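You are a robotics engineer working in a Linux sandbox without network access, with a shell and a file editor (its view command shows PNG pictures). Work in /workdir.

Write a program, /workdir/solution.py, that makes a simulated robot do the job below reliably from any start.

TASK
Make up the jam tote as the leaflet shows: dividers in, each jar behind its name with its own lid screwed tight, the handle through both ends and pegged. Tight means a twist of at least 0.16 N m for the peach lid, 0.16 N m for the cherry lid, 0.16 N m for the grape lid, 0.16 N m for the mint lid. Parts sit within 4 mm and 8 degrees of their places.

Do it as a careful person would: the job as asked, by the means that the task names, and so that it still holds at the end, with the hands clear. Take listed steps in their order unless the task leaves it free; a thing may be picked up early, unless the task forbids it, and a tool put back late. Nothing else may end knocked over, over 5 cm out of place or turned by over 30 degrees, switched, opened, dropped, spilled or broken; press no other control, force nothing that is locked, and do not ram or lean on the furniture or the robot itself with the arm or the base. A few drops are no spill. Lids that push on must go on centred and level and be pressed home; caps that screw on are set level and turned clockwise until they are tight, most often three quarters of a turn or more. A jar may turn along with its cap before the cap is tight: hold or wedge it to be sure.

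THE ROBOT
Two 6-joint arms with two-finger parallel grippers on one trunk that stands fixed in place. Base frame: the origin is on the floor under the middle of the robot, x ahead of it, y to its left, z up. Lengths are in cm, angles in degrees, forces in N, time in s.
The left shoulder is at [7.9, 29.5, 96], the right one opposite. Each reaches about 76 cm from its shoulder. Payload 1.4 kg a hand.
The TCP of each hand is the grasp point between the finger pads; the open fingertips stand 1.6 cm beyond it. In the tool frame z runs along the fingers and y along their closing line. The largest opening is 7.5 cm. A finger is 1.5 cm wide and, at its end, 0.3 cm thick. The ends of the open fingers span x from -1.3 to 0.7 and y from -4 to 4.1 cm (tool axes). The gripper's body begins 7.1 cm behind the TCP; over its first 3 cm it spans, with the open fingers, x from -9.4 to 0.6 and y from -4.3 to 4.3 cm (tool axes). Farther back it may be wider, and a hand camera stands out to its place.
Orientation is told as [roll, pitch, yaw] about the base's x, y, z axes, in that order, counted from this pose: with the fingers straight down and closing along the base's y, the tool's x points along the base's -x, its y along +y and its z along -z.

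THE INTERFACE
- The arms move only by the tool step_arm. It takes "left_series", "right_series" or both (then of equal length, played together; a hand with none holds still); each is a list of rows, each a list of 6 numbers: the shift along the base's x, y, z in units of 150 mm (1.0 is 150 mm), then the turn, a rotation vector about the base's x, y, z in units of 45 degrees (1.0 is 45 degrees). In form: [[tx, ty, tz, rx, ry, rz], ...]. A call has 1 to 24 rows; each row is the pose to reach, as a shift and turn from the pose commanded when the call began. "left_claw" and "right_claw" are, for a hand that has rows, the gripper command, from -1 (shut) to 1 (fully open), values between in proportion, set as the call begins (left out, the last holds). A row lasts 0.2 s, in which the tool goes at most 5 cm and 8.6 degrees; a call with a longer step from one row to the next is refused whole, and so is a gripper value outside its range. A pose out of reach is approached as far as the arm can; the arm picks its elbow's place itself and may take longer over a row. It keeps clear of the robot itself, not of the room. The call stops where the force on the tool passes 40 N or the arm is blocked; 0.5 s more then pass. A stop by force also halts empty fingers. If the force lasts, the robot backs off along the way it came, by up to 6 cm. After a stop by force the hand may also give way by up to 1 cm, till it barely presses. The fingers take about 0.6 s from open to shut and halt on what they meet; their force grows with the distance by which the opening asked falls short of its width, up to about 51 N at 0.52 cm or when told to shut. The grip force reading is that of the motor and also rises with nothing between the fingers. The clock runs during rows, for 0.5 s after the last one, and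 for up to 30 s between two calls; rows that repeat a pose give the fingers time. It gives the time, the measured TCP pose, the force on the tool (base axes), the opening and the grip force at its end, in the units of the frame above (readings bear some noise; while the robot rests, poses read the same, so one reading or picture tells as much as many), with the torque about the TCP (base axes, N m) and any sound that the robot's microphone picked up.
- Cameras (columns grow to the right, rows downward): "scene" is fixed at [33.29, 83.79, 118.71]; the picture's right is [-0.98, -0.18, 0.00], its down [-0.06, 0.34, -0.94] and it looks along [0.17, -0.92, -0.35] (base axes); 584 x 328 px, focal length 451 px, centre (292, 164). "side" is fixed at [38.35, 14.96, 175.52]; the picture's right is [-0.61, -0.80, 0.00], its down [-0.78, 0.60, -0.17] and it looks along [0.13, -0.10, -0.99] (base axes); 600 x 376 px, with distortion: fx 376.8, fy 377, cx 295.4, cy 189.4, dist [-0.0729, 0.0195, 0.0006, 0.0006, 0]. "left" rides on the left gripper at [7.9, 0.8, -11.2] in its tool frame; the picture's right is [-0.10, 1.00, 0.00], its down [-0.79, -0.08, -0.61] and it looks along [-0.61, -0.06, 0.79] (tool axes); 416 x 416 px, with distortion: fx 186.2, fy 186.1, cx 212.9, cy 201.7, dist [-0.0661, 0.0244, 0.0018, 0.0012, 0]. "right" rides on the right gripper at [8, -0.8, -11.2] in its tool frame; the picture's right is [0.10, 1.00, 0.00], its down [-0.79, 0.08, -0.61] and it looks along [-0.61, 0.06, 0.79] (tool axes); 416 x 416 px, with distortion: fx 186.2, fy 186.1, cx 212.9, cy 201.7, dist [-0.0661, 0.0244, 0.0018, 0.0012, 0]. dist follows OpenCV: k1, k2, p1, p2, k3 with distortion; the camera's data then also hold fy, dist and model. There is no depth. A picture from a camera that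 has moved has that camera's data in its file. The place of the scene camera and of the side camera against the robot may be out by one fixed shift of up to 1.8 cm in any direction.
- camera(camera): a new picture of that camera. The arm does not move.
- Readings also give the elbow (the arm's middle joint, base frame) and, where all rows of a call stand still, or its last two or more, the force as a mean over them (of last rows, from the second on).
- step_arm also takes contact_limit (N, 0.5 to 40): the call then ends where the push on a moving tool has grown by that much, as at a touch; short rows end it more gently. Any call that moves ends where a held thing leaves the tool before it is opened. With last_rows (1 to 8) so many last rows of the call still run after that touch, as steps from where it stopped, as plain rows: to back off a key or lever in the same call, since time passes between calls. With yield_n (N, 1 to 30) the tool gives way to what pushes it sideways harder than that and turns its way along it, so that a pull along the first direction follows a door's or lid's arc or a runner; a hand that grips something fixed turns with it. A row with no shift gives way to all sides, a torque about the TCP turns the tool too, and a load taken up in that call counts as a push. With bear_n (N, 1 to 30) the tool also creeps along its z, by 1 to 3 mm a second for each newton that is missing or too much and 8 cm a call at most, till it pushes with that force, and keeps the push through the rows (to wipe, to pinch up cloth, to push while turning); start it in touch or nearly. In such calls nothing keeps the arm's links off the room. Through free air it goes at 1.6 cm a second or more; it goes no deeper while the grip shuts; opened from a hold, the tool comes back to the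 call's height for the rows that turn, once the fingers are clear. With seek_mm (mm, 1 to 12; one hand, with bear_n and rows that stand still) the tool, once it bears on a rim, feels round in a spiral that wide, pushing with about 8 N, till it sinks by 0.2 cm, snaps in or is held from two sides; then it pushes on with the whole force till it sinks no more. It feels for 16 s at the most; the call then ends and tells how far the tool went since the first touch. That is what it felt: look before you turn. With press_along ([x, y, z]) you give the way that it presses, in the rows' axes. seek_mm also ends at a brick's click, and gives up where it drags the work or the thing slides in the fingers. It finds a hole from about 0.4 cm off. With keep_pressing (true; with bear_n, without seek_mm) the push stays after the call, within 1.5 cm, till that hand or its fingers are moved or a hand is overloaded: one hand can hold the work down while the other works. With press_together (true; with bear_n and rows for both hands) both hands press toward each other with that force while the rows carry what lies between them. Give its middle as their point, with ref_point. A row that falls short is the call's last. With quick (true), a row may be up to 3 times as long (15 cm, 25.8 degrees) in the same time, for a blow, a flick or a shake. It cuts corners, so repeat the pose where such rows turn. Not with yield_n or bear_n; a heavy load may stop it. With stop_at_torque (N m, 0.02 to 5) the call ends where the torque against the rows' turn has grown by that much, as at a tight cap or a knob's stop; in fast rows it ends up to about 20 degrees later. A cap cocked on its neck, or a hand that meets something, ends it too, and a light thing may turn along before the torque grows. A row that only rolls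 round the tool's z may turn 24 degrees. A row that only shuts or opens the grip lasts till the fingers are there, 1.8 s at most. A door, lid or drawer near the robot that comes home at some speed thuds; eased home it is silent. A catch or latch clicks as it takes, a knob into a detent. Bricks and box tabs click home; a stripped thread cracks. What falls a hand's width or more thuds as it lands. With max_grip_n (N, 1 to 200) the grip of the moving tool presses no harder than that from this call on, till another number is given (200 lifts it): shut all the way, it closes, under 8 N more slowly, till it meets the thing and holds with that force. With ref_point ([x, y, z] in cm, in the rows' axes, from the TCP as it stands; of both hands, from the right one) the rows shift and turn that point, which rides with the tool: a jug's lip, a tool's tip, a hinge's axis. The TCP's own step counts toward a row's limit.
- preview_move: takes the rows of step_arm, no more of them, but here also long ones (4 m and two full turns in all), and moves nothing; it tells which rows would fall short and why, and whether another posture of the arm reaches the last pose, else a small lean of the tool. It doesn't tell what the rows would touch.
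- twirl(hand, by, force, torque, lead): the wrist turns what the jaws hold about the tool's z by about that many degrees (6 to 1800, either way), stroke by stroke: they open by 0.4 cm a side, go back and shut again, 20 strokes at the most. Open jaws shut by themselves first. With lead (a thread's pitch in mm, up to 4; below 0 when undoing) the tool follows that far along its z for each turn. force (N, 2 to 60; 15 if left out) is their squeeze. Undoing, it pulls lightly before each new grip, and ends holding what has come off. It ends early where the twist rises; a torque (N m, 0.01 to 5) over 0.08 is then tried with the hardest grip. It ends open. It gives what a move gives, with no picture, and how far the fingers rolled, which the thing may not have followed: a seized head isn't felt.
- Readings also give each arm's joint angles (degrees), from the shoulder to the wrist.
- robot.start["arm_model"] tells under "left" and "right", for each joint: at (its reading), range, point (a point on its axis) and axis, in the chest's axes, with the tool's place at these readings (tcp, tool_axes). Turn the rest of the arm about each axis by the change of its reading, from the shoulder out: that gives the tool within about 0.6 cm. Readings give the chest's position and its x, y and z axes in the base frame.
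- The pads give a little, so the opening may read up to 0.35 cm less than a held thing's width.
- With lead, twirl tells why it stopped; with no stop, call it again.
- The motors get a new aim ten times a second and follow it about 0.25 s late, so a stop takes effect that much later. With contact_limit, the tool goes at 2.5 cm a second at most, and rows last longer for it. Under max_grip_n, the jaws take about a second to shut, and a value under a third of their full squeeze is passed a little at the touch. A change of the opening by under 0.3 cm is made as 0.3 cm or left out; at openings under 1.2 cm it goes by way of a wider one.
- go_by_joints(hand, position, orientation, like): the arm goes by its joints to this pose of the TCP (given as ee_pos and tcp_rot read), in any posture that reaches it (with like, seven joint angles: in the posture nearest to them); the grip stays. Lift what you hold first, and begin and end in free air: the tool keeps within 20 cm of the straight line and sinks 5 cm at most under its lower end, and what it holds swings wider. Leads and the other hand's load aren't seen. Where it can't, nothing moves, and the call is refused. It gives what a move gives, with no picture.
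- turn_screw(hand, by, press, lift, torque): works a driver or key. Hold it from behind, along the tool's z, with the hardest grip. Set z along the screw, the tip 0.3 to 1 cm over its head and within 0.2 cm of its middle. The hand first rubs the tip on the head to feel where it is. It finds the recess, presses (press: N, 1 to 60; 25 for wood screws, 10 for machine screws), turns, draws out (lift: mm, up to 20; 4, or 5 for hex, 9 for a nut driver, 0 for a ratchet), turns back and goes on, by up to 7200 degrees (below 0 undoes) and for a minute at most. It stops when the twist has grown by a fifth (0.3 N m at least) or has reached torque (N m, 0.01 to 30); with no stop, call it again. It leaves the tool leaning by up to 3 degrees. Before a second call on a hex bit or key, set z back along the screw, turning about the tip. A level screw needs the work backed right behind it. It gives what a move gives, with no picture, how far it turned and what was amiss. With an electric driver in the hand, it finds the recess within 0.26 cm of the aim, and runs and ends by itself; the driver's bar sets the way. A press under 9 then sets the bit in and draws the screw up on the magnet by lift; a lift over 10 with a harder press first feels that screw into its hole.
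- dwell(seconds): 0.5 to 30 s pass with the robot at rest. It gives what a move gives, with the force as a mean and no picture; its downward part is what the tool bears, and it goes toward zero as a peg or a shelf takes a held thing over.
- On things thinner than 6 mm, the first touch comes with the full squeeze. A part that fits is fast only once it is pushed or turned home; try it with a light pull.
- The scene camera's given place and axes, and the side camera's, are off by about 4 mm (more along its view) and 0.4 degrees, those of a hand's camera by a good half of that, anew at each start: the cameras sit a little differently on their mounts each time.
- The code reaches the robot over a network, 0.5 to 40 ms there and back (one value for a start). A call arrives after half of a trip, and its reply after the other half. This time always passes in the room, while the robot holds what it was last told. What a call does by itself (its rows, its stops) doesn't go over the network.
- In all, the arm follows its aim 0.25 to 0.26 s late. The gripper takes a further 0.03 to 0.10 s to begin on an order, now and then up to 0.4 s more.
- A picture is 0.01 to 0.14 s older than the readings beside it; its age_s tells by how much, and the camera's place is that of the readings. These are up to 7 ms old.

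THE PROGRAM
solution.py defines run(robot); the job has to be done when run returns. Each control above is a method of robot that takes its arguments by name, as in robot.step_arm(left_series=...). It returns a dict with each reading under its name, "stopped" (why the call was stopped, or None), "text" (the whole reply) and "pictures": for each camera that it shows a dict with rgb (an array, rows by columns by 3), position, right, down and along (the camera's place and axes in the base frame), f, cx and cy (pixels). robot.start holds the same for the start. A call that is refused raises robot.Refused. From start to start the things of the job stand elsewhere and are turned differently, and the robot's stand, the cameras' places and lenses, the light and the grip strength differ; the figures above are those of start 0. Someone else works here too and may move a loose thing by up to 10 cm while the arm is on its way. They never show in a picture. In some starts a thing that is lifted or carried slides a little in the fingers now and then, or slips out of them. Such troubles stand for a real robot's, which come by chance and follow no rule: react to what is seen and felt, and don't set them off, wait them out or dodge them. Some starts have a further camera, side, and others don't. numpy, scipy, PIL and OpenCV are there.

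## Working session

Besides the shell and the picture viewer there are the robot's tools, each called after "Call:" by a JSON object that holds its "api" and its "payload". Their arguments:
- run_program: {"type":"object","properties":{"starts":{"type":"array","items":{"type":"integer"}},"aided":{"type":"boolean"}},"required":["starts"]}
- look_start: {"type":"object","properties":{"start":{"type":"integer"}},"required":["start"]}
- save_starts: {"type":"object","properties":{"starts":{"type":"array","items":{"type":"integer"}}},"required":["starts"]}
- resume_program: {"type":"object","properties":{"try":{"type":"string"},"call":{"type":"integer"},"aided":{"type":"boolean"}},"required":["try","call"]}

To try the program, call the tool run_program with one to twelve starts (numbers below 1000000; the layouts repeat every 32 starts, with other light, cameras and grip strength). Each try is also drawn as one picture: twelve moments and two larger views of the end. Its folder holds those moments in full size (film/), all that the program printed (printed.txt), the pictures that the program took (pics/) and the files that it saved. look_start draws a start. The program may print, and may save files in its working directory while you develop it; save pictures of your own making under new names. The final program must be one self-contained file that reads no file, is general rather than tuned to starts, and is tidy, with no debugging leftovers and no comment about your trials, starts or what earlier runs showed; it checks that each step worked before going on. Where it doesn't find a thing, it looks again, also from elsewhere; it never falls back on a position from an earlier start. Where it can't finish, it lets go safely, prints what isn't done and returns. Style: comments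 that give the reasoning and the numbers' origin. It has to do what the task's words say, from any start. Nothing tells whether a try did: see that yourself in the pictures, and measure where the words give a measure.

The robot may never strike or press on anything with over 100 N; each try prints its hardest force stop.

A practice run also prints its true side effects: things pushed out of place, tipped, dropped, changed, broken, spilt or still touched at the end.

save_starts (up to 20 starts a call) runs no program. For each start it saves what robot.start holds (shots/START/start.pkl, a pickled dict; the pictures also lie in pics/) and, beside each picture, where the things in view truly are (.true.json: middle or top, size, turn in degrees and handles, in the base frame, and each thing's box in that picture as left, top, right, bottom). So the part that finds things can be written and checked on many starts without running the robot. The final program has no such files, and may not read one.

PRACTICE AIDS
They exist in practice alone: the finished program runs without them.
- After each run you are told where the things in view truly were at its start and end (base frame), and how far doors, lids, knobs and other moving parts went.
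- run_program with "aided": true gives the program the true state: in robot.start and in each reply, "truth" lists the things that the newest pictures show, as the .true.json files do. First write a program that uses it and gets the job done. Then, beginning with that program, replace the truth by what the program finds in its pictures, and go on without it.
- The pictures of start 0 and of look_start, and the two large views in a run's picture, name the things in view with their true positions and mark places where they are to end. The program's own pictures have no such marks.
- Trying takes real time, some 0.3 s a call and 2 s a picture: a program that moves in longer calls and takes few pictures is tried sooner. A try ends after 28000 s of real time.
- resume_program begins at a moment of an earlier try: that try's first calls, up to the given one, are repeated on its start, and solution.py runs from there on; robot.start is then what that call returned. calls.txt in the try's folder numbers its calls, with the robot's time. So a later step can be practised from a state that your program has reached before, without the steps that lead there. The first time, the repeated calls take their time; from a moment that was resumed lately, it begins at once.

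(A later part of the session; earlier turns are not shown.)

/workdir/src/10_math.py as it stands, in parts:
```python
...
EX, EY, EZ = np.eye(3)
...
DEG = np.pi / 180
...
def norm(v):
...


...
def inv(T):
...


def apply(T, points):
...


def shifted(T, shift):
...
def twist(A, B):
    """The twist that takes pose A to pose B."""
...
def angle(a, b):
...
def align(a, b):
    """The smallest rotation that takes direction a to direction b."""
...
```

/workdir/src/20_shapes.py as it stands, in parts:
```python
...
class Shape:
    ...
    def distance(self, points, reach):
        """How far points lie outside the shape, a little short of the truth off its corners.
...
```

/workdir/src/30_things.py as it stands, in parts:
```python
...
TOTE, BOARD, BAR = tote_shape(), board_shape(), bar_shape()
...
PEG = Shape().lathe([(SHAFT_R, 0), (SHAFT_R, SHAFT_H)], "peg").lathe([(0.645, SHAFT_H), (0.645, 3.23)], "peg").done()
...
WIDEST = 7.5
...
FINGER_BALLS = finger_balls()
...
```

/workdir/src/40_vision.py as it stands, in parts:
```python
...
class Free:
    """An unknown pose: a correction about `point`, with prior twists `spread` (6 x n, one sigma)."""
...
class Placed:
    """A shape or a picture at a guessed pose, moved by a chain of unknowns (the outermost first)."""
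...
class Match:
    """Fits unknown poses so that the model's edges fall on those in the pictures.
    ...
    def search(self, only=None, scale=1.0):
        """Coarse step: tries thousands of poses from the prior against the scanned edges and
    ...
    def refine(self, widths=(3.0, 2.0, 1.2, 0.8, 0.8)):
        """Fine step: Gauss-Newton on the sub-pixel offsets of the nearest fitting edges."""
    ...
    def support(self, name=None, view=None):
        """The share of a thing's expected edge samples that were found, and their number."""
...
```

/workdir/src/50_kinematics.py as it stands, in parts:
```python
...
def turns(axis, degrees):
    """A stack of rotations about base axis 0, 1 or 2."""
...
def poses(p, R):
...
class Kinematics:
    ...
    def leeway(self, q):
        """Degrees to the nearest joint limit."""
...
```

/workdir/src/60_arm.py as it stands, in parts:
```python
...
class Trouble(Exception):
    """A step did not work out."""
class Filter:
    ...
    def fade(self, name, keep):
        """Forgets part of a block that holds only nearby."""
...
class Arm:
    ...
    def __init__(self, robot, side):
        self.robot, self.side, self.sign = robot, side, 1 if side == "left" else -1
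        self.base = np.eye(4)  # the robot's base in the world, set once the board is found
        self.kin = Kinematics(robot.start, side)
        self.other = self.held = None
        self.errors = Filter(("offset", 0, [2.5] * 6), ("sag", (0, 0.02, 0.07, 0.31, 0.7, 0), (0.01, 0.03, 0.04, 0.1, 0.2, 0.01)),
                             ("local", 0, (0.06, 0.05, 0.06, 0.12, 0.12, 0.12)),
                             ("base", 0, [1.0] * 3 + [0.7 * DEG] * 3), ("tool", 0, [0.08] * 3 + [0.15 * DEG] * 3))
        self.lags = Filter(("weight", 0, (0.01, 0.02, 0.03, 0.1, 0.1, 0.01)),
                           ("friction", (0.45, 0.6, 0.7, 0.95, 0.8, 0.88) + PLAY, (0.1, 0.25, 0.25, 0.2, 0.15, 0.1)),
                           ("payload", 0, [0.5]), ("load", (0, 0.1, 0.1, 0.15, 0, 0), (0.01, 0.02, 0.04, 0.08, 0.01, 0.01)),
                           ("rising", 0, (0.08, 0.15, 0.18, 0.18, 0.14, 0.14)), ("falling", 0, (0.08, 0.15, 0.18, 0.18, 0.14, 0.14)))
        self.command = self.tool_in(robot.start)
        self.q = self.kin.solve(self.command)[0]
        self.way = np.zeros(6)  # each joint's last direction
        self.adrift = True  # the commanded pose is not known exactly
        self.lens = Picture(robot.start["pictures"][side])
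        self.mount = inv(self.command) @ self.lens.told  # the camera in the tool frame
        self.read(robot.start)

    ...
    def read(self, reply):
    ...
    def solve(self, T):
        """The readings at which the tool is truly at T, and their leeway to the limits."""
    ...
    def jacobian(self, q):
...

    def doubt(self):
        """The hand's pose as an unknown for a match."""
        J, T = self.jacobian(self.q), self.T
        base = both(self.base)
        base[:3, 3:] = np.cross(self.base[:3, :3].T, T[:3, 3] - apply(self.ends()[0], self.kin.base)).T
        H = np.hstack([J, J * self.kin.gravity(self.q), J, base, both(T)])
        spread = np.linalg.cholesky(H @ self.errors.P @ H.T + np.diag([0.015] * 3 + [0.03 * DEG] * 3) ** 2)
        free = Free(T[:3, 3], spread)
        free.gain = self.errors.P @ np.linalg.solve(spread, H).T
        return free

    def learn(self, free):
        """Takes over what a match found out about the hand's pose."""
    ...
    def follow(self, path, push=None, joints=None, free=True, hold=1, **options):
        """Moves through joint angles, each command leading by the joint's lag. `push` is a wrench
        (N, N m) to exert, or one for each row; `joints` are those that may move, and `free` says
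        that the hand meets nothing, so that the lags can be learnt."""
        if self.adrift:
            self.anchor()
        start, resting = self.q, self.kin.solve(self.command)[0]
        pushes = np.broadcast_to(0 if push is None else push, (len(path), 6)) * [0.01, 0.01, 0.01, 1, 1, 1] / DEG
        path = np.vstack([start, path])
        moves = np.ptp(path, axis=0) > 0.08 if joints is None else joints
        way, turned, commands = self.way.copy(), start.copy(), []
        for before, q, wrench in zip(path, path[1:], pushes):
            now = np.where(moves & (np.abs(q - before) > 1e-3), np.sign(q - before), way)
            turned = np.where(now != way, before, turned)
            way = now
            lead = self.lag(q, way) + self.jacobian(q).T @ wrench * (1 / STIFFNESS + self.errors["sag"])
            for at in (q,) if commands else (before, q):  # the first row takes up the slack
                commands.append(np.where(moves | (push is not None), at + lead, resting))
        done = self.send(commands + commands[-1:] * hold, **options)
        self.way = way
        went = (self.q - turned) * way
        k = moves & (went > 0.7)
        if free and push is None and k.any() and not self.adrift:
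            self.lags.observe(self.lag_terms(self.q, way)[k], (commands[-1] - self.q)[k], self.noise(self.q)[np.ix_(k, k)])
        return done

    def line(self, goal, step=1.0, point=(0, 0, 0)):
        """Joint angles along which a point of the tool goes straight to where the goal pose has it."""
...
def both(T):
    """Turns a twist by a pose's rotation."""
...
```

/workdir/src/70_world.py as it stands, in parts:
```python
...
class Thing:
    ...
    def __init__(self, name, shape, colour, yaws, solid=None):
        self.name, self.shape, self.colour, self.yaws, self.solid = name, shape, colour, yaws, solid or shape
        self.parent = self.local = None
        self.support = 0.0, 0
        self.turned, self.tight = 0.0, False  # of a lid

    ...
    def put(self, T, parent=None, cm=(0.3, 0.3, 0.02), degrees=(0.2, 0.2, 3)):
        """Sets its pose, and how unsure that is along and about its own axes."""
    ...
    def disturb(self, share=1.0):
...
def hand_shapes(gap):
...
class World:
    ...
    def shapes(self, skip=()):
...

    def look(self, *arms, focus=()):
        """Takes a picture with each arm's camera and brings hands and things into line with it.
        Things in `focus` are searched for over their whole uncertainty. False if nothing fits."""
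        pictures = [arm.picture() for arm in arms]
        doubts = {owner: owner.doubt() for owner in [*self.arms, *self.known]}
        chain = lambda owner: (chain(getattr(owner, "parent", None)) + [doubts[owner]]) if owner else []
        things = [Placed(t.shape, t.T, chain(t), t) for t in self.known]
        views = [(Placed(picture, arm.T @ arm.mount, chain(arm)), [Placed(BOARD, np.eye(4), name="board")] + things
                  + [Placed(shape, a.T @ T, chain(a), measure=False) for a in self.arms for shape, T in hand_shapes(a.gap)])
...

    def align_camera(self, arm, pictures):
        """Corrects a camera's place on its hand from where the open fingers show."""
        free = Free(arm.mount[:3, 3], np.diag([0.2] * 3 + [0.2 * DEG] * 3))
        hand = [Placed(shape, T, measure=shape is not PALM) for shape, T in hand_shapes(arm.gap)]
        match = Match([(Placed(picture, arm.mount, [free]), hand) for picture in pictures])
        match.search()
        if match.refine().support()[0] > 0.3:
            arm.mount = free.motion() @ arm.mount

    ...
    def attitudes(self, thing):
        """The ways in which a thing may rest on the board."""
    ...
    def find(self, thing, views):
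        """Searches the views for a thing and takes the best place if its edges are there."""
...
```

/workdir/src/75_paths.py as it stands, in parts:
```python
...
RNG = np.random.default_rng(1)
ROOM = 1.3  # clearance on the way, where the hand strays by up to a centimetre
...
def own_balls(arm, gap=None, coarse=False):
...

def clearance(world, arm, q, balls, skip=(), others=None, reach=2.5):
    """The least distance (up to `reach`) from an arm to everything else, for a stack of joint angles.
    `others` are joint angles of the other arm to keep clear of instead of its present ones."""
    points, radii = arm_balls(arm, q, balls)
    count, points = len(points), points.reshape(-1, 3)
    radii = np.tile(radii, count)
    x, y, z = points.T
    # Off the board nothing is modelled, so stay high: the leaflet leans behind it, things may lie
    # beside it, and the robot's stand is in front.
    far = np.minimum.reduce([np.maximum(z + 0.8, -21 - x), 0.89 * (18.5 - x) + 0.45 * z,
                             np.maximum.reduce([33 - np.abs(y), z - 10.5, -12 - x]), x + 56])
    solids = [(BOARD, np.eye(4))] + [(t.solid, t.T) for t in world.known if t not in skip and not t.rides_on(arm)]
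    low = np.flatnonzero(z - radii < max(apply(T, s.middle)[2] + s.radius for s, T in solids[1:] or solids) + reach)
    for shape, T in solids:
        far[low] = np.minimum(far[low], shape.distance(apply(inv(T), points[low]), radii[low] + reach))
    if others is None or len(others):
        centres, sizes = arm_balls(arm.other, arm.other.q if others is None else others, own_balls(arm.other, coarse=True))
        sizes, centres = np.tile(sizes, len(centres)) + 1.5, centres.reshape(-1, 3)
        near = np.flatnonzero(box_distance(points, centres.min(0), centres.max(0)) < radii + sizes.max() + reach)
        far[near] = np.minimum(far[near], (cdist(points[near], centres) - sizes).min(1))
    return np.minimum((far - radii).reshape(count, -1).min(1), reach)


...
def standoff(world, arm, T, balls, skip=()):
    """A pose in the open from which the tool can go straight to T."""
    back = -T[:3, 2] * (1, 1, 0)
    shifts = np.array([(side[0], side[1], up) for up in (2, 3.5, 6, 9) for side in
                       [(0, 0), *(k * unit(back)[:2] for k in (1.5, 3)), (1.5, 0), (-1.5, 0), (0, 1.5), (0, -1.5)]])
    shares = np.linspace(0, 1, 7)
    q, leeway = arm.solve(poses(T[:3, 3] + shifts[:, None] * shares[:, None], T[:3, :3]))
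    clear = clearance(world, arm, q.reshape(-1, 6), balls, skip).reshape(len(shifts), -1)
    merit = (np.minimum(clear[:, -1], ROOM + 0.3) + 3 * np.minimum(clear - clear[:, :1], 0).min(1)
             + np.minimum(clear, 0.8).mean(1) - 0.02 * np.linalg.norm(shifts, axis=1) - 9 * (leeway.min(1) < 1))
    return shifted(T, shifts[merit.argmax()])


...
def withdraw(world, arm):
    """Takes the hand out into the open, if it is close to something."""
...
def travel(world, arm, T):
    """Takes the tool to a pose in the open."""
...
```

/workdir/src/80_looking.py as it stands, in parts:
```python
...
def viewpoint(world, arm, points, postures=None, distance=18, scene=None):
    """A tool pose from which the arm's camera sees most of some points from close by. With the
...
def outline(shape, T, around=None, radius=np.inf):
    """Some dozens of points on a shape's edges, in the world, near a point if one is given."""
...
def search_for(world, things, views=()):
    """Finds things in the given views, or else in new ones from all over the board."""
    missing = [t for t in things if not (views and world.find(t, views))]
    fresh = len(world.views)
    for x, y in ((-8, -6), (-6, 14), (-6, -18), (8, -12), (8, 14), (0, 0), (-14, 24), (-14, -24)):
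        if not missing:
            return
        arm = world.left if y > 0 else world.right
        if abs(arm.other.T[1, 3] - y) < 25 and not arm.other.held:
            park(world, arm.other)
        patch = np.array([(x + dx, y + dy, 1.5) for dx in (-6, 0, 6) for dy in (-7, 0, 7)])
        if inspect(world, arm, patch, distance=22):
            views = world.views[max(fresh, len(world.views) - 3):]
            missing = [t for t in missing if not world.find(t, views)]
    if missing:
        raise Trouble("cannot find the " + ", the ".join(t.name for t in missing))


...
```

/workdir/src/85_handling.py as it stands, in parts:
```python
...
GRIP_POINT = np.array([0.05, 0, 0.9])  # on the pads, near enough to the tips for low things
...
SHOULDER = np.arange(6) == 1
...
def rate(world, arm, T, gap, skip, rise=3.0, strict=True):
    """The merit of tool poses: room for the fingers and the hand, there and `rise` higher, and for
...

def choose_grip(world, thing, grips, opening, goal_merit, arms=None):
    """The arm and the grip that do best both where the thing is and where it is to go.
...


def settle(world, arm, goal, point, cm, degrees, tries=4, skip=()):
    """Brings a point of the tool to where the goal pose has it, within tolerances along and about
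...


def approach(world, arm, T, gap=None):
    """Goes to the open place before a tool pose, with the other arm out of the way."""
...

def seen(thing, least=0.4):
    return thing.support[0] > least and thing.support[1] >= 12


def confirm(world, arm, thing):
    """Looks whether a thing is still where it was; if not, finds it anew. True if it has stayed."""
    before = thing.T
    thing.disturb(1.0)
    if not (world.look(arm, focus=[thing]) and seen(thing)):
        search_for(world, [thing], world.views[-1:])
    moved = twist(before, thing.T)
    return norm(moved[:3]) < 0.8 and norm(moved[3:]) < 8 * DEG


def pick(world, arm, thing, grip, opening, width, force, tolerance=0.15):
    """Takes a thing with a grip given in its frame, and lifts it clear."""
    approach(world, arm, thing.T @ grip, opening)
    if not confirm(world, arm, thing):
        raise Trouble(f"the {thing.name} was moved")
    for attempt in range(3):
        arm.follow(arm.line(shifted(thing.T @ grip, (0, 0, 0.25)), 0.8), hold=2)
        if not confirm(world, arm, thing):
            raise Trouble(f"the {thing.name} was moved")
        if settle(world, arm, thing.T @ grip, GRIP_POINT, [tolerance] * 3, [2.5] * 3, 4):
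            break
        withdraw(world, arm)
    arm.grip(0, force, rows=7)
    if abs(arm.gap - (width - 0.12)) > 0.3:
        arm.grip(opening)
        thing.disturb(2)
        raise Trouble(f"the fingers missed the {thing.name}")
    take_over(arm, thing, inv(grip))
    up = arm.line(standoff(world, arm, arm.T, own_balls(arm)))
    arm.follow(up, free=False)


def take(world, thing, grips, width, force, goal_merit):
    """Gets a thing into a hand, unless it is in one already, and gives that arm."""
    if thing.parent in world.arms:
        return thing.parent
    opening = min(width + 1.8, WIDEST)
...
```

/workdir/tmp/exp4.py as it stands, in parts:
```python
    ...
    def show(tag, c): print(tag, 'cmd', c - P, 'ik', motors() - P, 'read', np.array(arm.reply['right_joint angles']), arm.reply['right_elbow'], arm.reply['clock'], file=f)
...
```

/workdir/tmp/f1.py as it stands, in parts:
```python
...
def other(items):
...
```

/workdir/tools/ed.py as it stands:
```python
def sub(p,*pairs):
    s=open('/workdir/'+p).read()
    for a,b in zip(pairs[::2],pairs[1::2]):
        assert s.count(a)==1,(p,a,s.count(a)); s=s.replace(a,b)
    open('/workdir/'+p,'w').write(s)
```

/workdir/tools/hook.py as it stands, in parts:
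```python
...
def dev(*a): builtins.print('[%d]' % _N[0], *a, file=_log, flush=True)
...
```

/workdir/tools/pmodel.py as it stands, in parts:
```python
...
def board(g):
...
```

View /workdir/tmp/m.jpg

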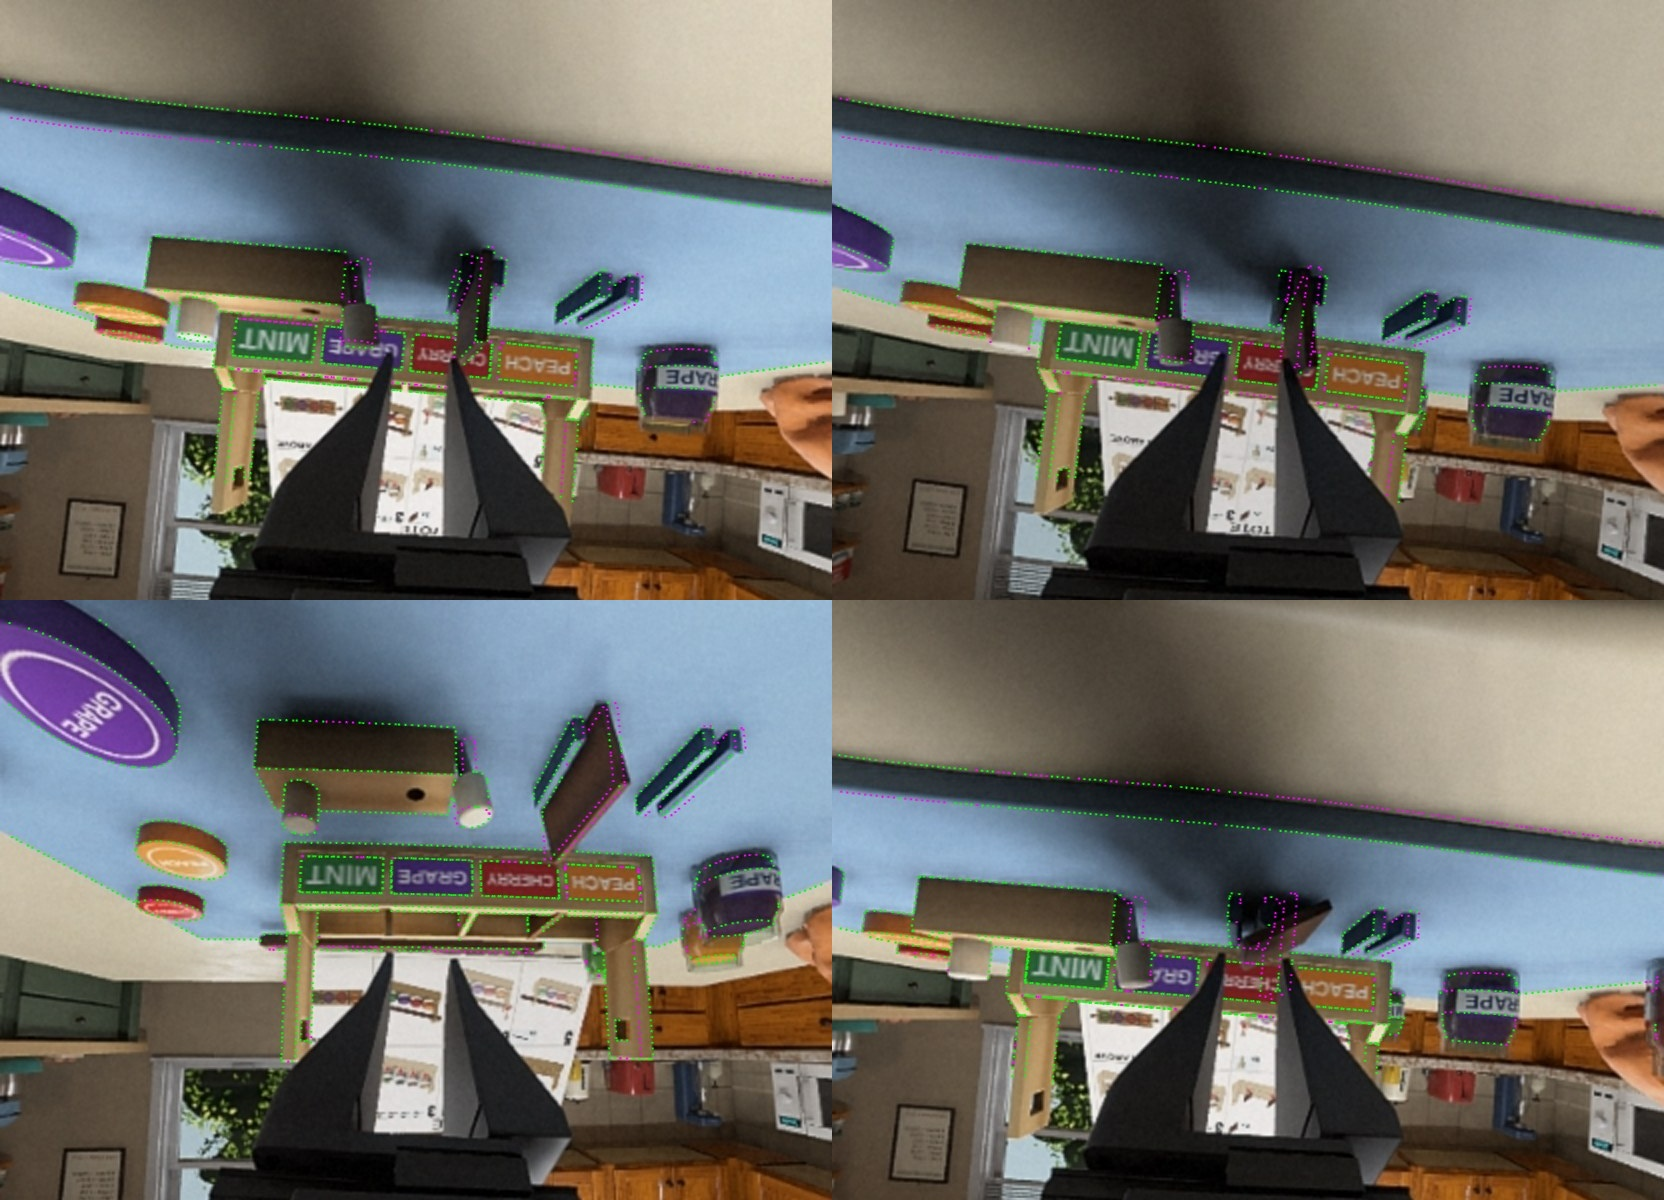

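```bash
cd /workdir
cat > tmp/e2.py <<'E'
import sys; sys.path.insert(0,'tools')
from ed import sub
sub('src/75_paths.py',
'''def clearance(world, arm, q, balls, skip=(), others=None, reach=2.5):
    """The least distance (up to `reach`) from an arm to everything else, for a stack of joint angles.
    `others` are joint angles of the other arm to keep clear of instead of its present ones."""''',
'''def clearances(world, arm, q, balls, skip=(), others=None, reach=2.5):
    """The distance (up to `reach`) from each ball of an arm to everything else, for a stack of joint
    angles. `others` are joint angles of the other arm to keep clear of instead of its present ones."""''',
'''    return np.minimum((far - radii).reshape(count, -1).min(1), reach)
''','''    return np.minimum((far - radii).reshape(count, -1), reach)


def clearance(*args, **options):
    return clearances(*args, **options).min(1)
''',
'''    shares = np.linspace(0, 1, 7)
''','''    shares = np.linspace(0, 1, 8) ** 1.5
''',
'''    clear = clearance(world, arm, q.reshape(-1, 6), balls, skip).reshape(len(shifts), -1)
    merit = (np.minimum(clear[:, -1], ROOM + 0.3) + 3 * np.minimum(clear - clear[:, :1], 0).min(1)
             + np.minimum(clear, 0.8).mean(1) - 0.02 * np.linalg.norm(shifts, axis=1) - 9 * (leeway.min(1) < 1))
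''','''    each = clearances(world, arm, q.reshape(-1, 6), balls, skip, reach=ROOM + 0.3).reshape(*leeway.shape, -1)
    clear = each.min(2)
    # No part of the hand should pass a thing closer than it ends up to anything.
    squeeze = np.maximum(np.minimum(each[:, :1], 0.7) - each, 0).max((1, 2))
    merit = (clear[:, -1] - 2 * squeeze + 3 * np.minimum(clear - clear[:, :1], 0).min(1) + np.minimum(clear, 0.8).mean(1)
             - np.abs(shifts) @ (0.1, 0.1, 0.02) - 9 * (leeway.min(1) < 1))
''')
s=open('src/70_world.py').read()
a=s.index('    def look(self'); b=s.index('    def align_camera')
s=s[:a]+'''    def compare(self, arms, pictures, focus, wide):
        """Matches pictures with the model, the loose things in `focus` being `wide` times less sure."""
        doubts = {arm: arm.doubt() for arm in self.arms}
        doubts.update({t: t.doubt(wide * (t in focus and not isinstance(t.parent, Thing))) for t in self.known})
        chain = lambda owner: (chain(getattr(owner, "parent", None)) + [doubts[owner]]) if owner else []
        things = [Placed(t.shape, t.T, chain(t), t) for t in self.known]
        hands = [Placed(shape, a.T @ T, chain(a), measure=False) for a in self.arms for shape, T in hand_shapes(a.gap)]
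        match = Match([(Placed(picture, arm.T @ arm.mount, chain(arm)), [Placed(BOARD, np.eye(4)), *things, *hands])
                       for arm, picture in zip(arms, pictures)])
        for arm in arms:
            match.search([doubts[arm]], 2.5 if wide > 3 else 1.0)
        for thing in focus:
            match.search([doubts[thing]])
        return match.refine(), doubts, sorted(things, key=lambda placed: len(placed.chain))

    def look(self, *arms, focus=()):
        """Takes a picture with each arm's camera and brings hands and things into line with it.
        Things in `focus` are searched for, more widely if they do not show. False if nothing fits."""
        pictures = [arm.picture() for arm in arms]
        for thing in self.known:
            thing.disturb(0.15)
        best, best_merit = None, -np.inf
        for wide in (0, 2, 5):
            trial = self.compare(arms, pictures, focus, wide)
            fits = [trial[0].support(view=k) for k in range(len(arms))]
            shares = [share for share, count in fits + [trial[0].support(t) for t in focus] if count >= 12]
            if all(share > 0.4 and count > 40 for share, count in fits):
                if sum(shares) > best_merit + 0.1:  # a wider search has to fit clearly better
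                    best, best_merit = trial, sum(shares)
                if min(shares) > 0.47:
                    break
        if best is None:
            return False
        self.match, doubts, things = best
        for arm in self.arms:
            arm.learn(doubts[arm])
        for placed in things:
            thing, T = placed.name, placed.T
            thing.local = inv(thing.parent.T) @ T if thing.parent else T
            thing.cov = both(T).T @ doubts[thing].cov @ both(T)
            thing.support = self.match.support(thing)
        self.views = self.views[-5:] + [(picture, arm.T @ arm.mount, self.hands()) for arm, picture in zip(arms, pictures)]
        return True

'''+s[b:]
open('src/70_world.py','w').write(s)
sub('src/70_world.py','''    def doubt(self):
        self.disturb(0.15)
        return Free(self.T[:3, 3], both(self.T) @ np.linalg.cholesky(self.cov))''','''    def doubt(self, wide):
        return Free(self.T[:3, 3], both(self.T) @ np.linalg.cholesky(self.cov + np.diag((wide * self.play) ** 2)))''',
'''        self.parent = self.local = None
''','''        self.parent = self.local = self.rest = None  # rest: how it lay before it was taken
''')
sub('src/80_looking.py','''    fresh = len(world.views)
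''','''    world.views = []
''','''            views = world.views[max(fresh, len(world.views) - 3):]
            missing = [t for t in missing if not world.find(t, views)]''','''            missing = [t for t in missing if not world.find(t, world.views[-3:])]''')
sub('src/60_arm.py','''        self.other = self.held = None
''','''        self.other = self.held = None
        self.pinch = 0.0, 200  # the opening and the force with which the held thing was taken
''','''        self.way = way
''','''        self.way = way
        if self.held and (self.reply["stopped"] or self.gap < 0.6 * self.pinch[0]):
            raise Trouble(f"the move with the {self.held.name} went wrong: {self.reply['stopped'] or 'it slipped out'}")
''')
E
python3 tmp/e2.py
python3 - <<'E'
s=open('/workdir/src/85_handling.py').read()
a=s.index('def choose_grip(')
head=s[:a]
b=s.index('def settle('); c=s.index('def seen(')
mid=s[b:c]
new=head+'''def reachable(grips, T):
    """Tool poses for grips on a thing at T, raised by up to 5 mm where the fingertips would meet the board."""
    tools = T @ grips
    lowest = tools[..., 2, 3] + (tools[..., 2, :3] @ FINGER_BALLS[:12, :3].T).min(-1)
    tools[..., 2, 3] += np.clip(0.2 - lowest, 0, 0.5)
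    return tools


def choose_grip(world, thing, T, grips, opening, there):
    """The merit, arm and grip that do best both for a thing at T and where it is to go.
    `there` holds each arm's merit for the latter, one for each row of grips."""
    best = -np.inf, None, None
    for arm, later in there.items():
        rows = np.flatnonzero(later > -np.inf)
        if len(rows):
            tools = reachable(grips[rows], T)
            here = rate(world, arm, tools, opening, [thing])
            merit = here + later[rows, None] + np.minimum(here, later[rows, None])
            if merit.max() > best[0]:
                best = merit.max(), arm, inv(T) @ tools.reshape(-1, 4, 4)[merit.argmax()]
    return best


'''+mid+'''def seen(thing, least=0.4):
    return thing.support[0] > least and thing.support[1] >= 12


def confirm(world, arm, thing):
    """Looks whether a loose thing is still where it was. If it does not show, it is searched for, and
    the answer is False, since the hands may have gone elsewhere. A thing that has moved is a trouble."""
    before = thing.T
    thing.disturb(1.0)
    showed = world.look(arm, focus=[thing]) and seen(thing)
    if not showed:
        search_for(world, [thing])
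    moved = twist(before, thing.T)
    if norm(moved[:3]) > 1.0 or norm(moved[3:]) > 10 * DEG:
        raise Trouble(f"the {thing.name} was moved")
    return showed


def descend(arm, T):
    """Goes straight to a pose close to things. False if the hand was pushed off its way."""
    arm.follow(arm.line(T, 0.8), hold=2)
    return norm(twist(arm.T, T)[:3]) < 0.8


def pick(world, arm, thing, grip, opening, width, force):
    """Takes a thing with a grip given in its frame, and lifts it clear."""
    approach(world, arm, thing.T @ grip, opening)
    if not confirm(world, arm, thing):
        approach(world, arm, thing.T @ grip, opening)
        world.look(arm, focus=[thing])
    if not descend(arm, shifted(thing.T @ grip, (0, 0, 0.15))):
        raise Trouble(f"the fingers met something by the {thing.name}")
    world.look(arm, focus=[thing])
    tolerance = 0.15 if thing.shape is PEG or thing.shape is BAR else 0.22
    if not (seen(thing, 0.3) and settle(world, arm, thing.T @ grip, GRIP_POINT, [tolerance] * 3, [3] * 3, 6)):
        raise Trouble(f"the fingers do not get round the {thing.name}")
    arm.grip(0, force, rows=7)
    if abs(arm.gap - (width - 0.12)) > 0.3:
        arm.grip(opening)
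        raise Trouble(f"the fingers missed the {thing.name}")
    take_over(arm, thing, inv(grip), force)
    arm.follow(arm.line(standoff(world, arm, arm.T, own_balls(arm))), free=False)


def take(world, thing, grips, width, force, goal_merit):
    """Gets a thing into a hand, unless it is in one already, and gives that arm. goal_merit(arm) rates
    each row of grips for where the thing is to go. If no grip suits both places, it is moved first."""
    if thing.parent in world.arms:
        return thing.parent
    opening = min(width + 1.8, WIDEST) if thing.shape is not BAR else 3.0
    there = {arm: goal_merit(arm) for arm in world.arms}
    _, arm, grip = choose_grip(world, thing, thing.T, grips, opening, there)
    if arm is None:
        _, arm, grip = choose_grip(world, thing, thing.T, grips, opening, {a: np.zeros(len(grips)) for a in world.arms})
        if arm is None:
            raise Trouble(f"the {thing.name} is out of reach")
        pick(world, arm, thing, grip, opening, width, force)
        put_down(world, arm, lambda T: choose_grip(world, thing, T, grips, opening, there)[0])
        raise Trouble(f"the {thing.name} had to be moved first")
    pick(world, arm, thing, grip, opening, width, force)
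    return arm


def take_over(arm, thing, planned, force):
    """The pads centre the thing between them; along them it stays where it was."""
    local = inv(arm.T) @ thing.T
    point = apply(inv(planned), GRIP_POINT)
    local[1, 3] -= apply(local, point)[1]
    arm.held, arm.pinch, thing.rest = thing, (arm.gap, force), thing.T
    arm.lags.fade("payload", 0)
    thing.put(arm.T @ local, arm, [0.15] * 3, [2.5] * 3)


def let_go(arm, gap, parent):
    thing, T = arm.held, arm.held.T
    arm.grip(gap)
    arm.held = None
    thing.put(T, parent, [0.15] * 3, [2] * 3)


def put_down(world, arm, wish=lambda T: 0):
    """Sets the held thing on a free spot of the board, the way up it was. wish(T) rates the spots."""
    thing, gap = arm.held, min(arm.gap + 1.2, WIDEST)
    attitude = max(world.attitudes(thing), key=lambda A: A[2, :3] @ thing.rest[2, :3])
    up = align(thing.rest[:3, :3] @ attitude[2, :3], EZ) @ thing.rest[:3, :3]
    n = 1500
    spots = poses(np.c_[RNG.uniform(-14, 10, n), RNG.uniform(-23, 23, n), np.full(n, attitude[2, 3])],
                  turns(2, RNG.uniform(0, 360, n)) @ up)
    tools = spots @ inv(thing.local)
    merit = rate(world, arm, tools, gap, [])
    best, best_merit, tried = None, -np.inf, 0
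    for i in np.argsort(-merit)[:np.isfinite(merit).sum()]:
        points = apply(spots[i], thing.solid.points[::7]) * (1, 1, 0) + 0.7 * EZ
        if (tried < 40 and (np.abs(points[:, :2]) < (15.5, 25)).all()
                and all(shape.distance(apply(inv(T), points), np.full(len(points), 2)).min() > room for shape, T, room in
                        [(BOARD, np.eye(4), 0.65)] + [(t.solid, t.T, 1.5) for t in world.known if t is not thing])):
            tried, value = tried + 1, merit[i] + wish(spots[i])
            if value > best_merit:
                best, best_merit = spots[i], value
    if best is None:
        raise Trouble(f"no free spot for the {thing.name}")
    approach(world, arm, best @ inv(thing.local))
    world.look(arm, focus=[thing])
    descend(arm, shifted(best, 0.4 * EZ) @ inv(thing.local))
    press_home(arm, best)
    let_go(arm, gap, None)
    thing.put(thing.T, None, [0.3] * 3, [3] * 3)
    withdraw(world, arm)


def watch(world, arm, T, places, points):
    """Puts the other arm's camera where it sees the points, while this arm works at the tool poses
    `places` with the held thing at T."""
    scene = world.shapes([arm.held]) + [(arm.held.shape, T)]
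    view = viewpoint(world, arm.other, points, arm.solve(np.array(places))[0], scene=scene)
    if norm(twist(arm.other.T, view)) > 0.1:
        travel(world, arm.other, view)


def check_hold(world, arm, host, both=True):
    """Looks at the held thing and at where it goes, with both cameras or the arm's own."""
    thing, tote, before = arm.held, world.tote, world.tote.T
    thing.disturb(0.7)
    if not world.look(*[arm, arm.other][:1 + both], focus=[*dict.fromkeys([tote, host]), thing]):
        raise Trouble("the pictures do not fit")
    if tote.support[0] < 0.4 and tote.support[1] > 40 or norm(twist(before, tote.T)[:3]) > 1.5:
        raise Trouble("the tote was moved")
    if both and not seen(thing, 0.3):
        raise Trouble(f"the {thing.name} does not show in the hand")


def dip_shift(arm, point, drop):
    """How a point of the tool moves when the shoulder alone lowers it by `drop`, and by what angle."""
    J = arm.jacobian(arm.q)[:, 1]
    way = J[:3] + np.cross(J[3:], arm.T[:3, :3] @ point)
    return way * drop / -way[2], drop / -way[2]


def feel(arm, T, radius):
    """Lifts the held thing off a rim and skims it over the seat, in a spiral about tool pose T, so
    that it drops in where it fits. The two turns lie closer together than a seat's play of 2 mm."""
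    u = np.r_[0, 0, np.sqrt(np.arange(17) / 16)]
    shifts = radius * np.r_[u, 0.5, 0][:, None] * turns(2, 720 * np.r_[u, 1, 1])[..., 0]
    shifts[:3, 2] = 0.6, 0.6, 0.3
    push = np.outer(np.r_[0, 0, np.linspace(0, 1.2, len(shifts) - 2)], (0, 0, -1, 0, 0, 0))
    arm.follow(arm.solve(poses(T[:3, 3] + shifts, T[:3, :3]))[0], push=push, free=False)


def set_in(world, arm, goal, host, depth, cm, degrees, hover=0.4):
    """Lowers the held thing into a seat `depth` deep, at pose `goal` in the frame of `host`.
    The last millimetres before the rim are made by the shoulder alone, since joints that start
    again stray sideways."""
    thing = arm.held
    tool = lambda up: shifted(host.T @ goal, (0, 0, up)) @ inv(thing.local)
    entered = lambda: apply(inv(host.T @ goal), thing.T[:3, 3])[2] < depth - 0.33
    for attempt in range(4):
        descend(arm, tool(depth + hover + 0.2))
        for _ in range(2):
            check_hold(world, arm, host)
            point, before = thing.local[:3, 3], arm.q
            aim = shifted(tool(depth), -dip_shift(arm, point, hover)[0] * (1, 1, 0) + hover * EZ)
            settle(world, arm, aim, point, cm, degrees, 3 + attempt)
            if np.abs(arm.q - before).max() < 3:
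                break
        drop = min(twist(tool(depth), arm.T)[2] + 0.65, 1.6)
        arm.follow([arm.q + SHOULDER * dip_shift(arm, point, drop)[1]], joints=SHOULDER, free=False, hold=2)
        dev('dipped', twist(host.T @ goal, thing.T) * _TW, depth)
        for radius in (0.2, 0.3):
            if not entered():
                feel(arm, tool(depth - 0.35), radius)
                dev('felt', twist(host.T @ goal, thing.T) * _TW, depth)
        host.disturb(0.4)
        if entered():
            return
    raise Trouble(f"the {thing.name} does not go in")


def press_home(arm, T, force=3.0):
    """Lowers the held thing the rest of the way to pose T. True if it gets there."""
    thing = arm.held
    for extra in (0, 0.2, 0.5):
        aim = shifted(T, -extra * EZ) @ inv(thing.local)
        arm.follow(arm.line(aim, 0.6), push=np.r_[0, 0, -force * (extra > 0), 0, 0, 0], free=False, hold=2)
        if twist(T, thing.T)[2] < 0.12:
            break
    return twist(T, thing.T)[2] < 0.3


def best_turn(world, arm, goal, yaws, gap, rise):
    """The turn about its own z in which the held thing is best set down at a goal."""
    options = poses(np.zeros(3), turns(2, np.asarray(yaws, float)))
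    merit = rate(world, arm, goal @ options @ inv(arm.held.local), gap, [], rise, False)
    if merit.max() == -np.inf:
        name = arm.held.name
        put_down(world, arm)
        raise Trouble(f"the {name} has to be taken another way")
    return options[merit.argmax()]


def place(world, thing, grips, width, force, host, goal, yaws, depth, cm, degrees, home=None):
    """Takes a thing, sets it into its seat in a host at any of some turns, lets go and looks at it.
    `home` is a point in the tote's frame to steer to once it has entered. Gives the arm."""
    release, rise = width + 0.8, min(depth + 0.6, 3)
    arm = take(world, thing, grips, width, force,
               lambda arm: rate(world, arm, host.T @ goal @ grips, release, [thing], rise).max(1))
    goal = goal @ best_turn(world, arm, host.T @ goal, yaws, release, rise)
    over = shifted(host.T @ goal, (0, 0, depth + 0.6))
    tool = over @ inv(thing.local)
    approach(world, arm, tool)
    check_hold(world, arm, host, both=False)
    watch(world, arm, over, [tool, arm.T, shifted(tool, -depth * EZ)],
          np.vstack([outline(thing.shape, over), outline(host.shape, host.T, over[:3, 3], 4.5)]))
    for attempt in range(2):
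        set_in(world, arm, goal, host, depth, cm, degrees)
        end = host.T @ goal
        if home is not None:
            end[:2, 3] = apply(world.tote.T, home)[:2]
        if press_home(arm, end):
            break
    else:
        raise Trouble(f"the {thing.name} does not go home")
    let_go(arm, release, host)
    for moved in {host, world.tote}:
        moved.disturb(0.7)
    return arm
'''
open('/workdir/src/85_handling.py','w').write(new)
E
```

```text
(no output)
```

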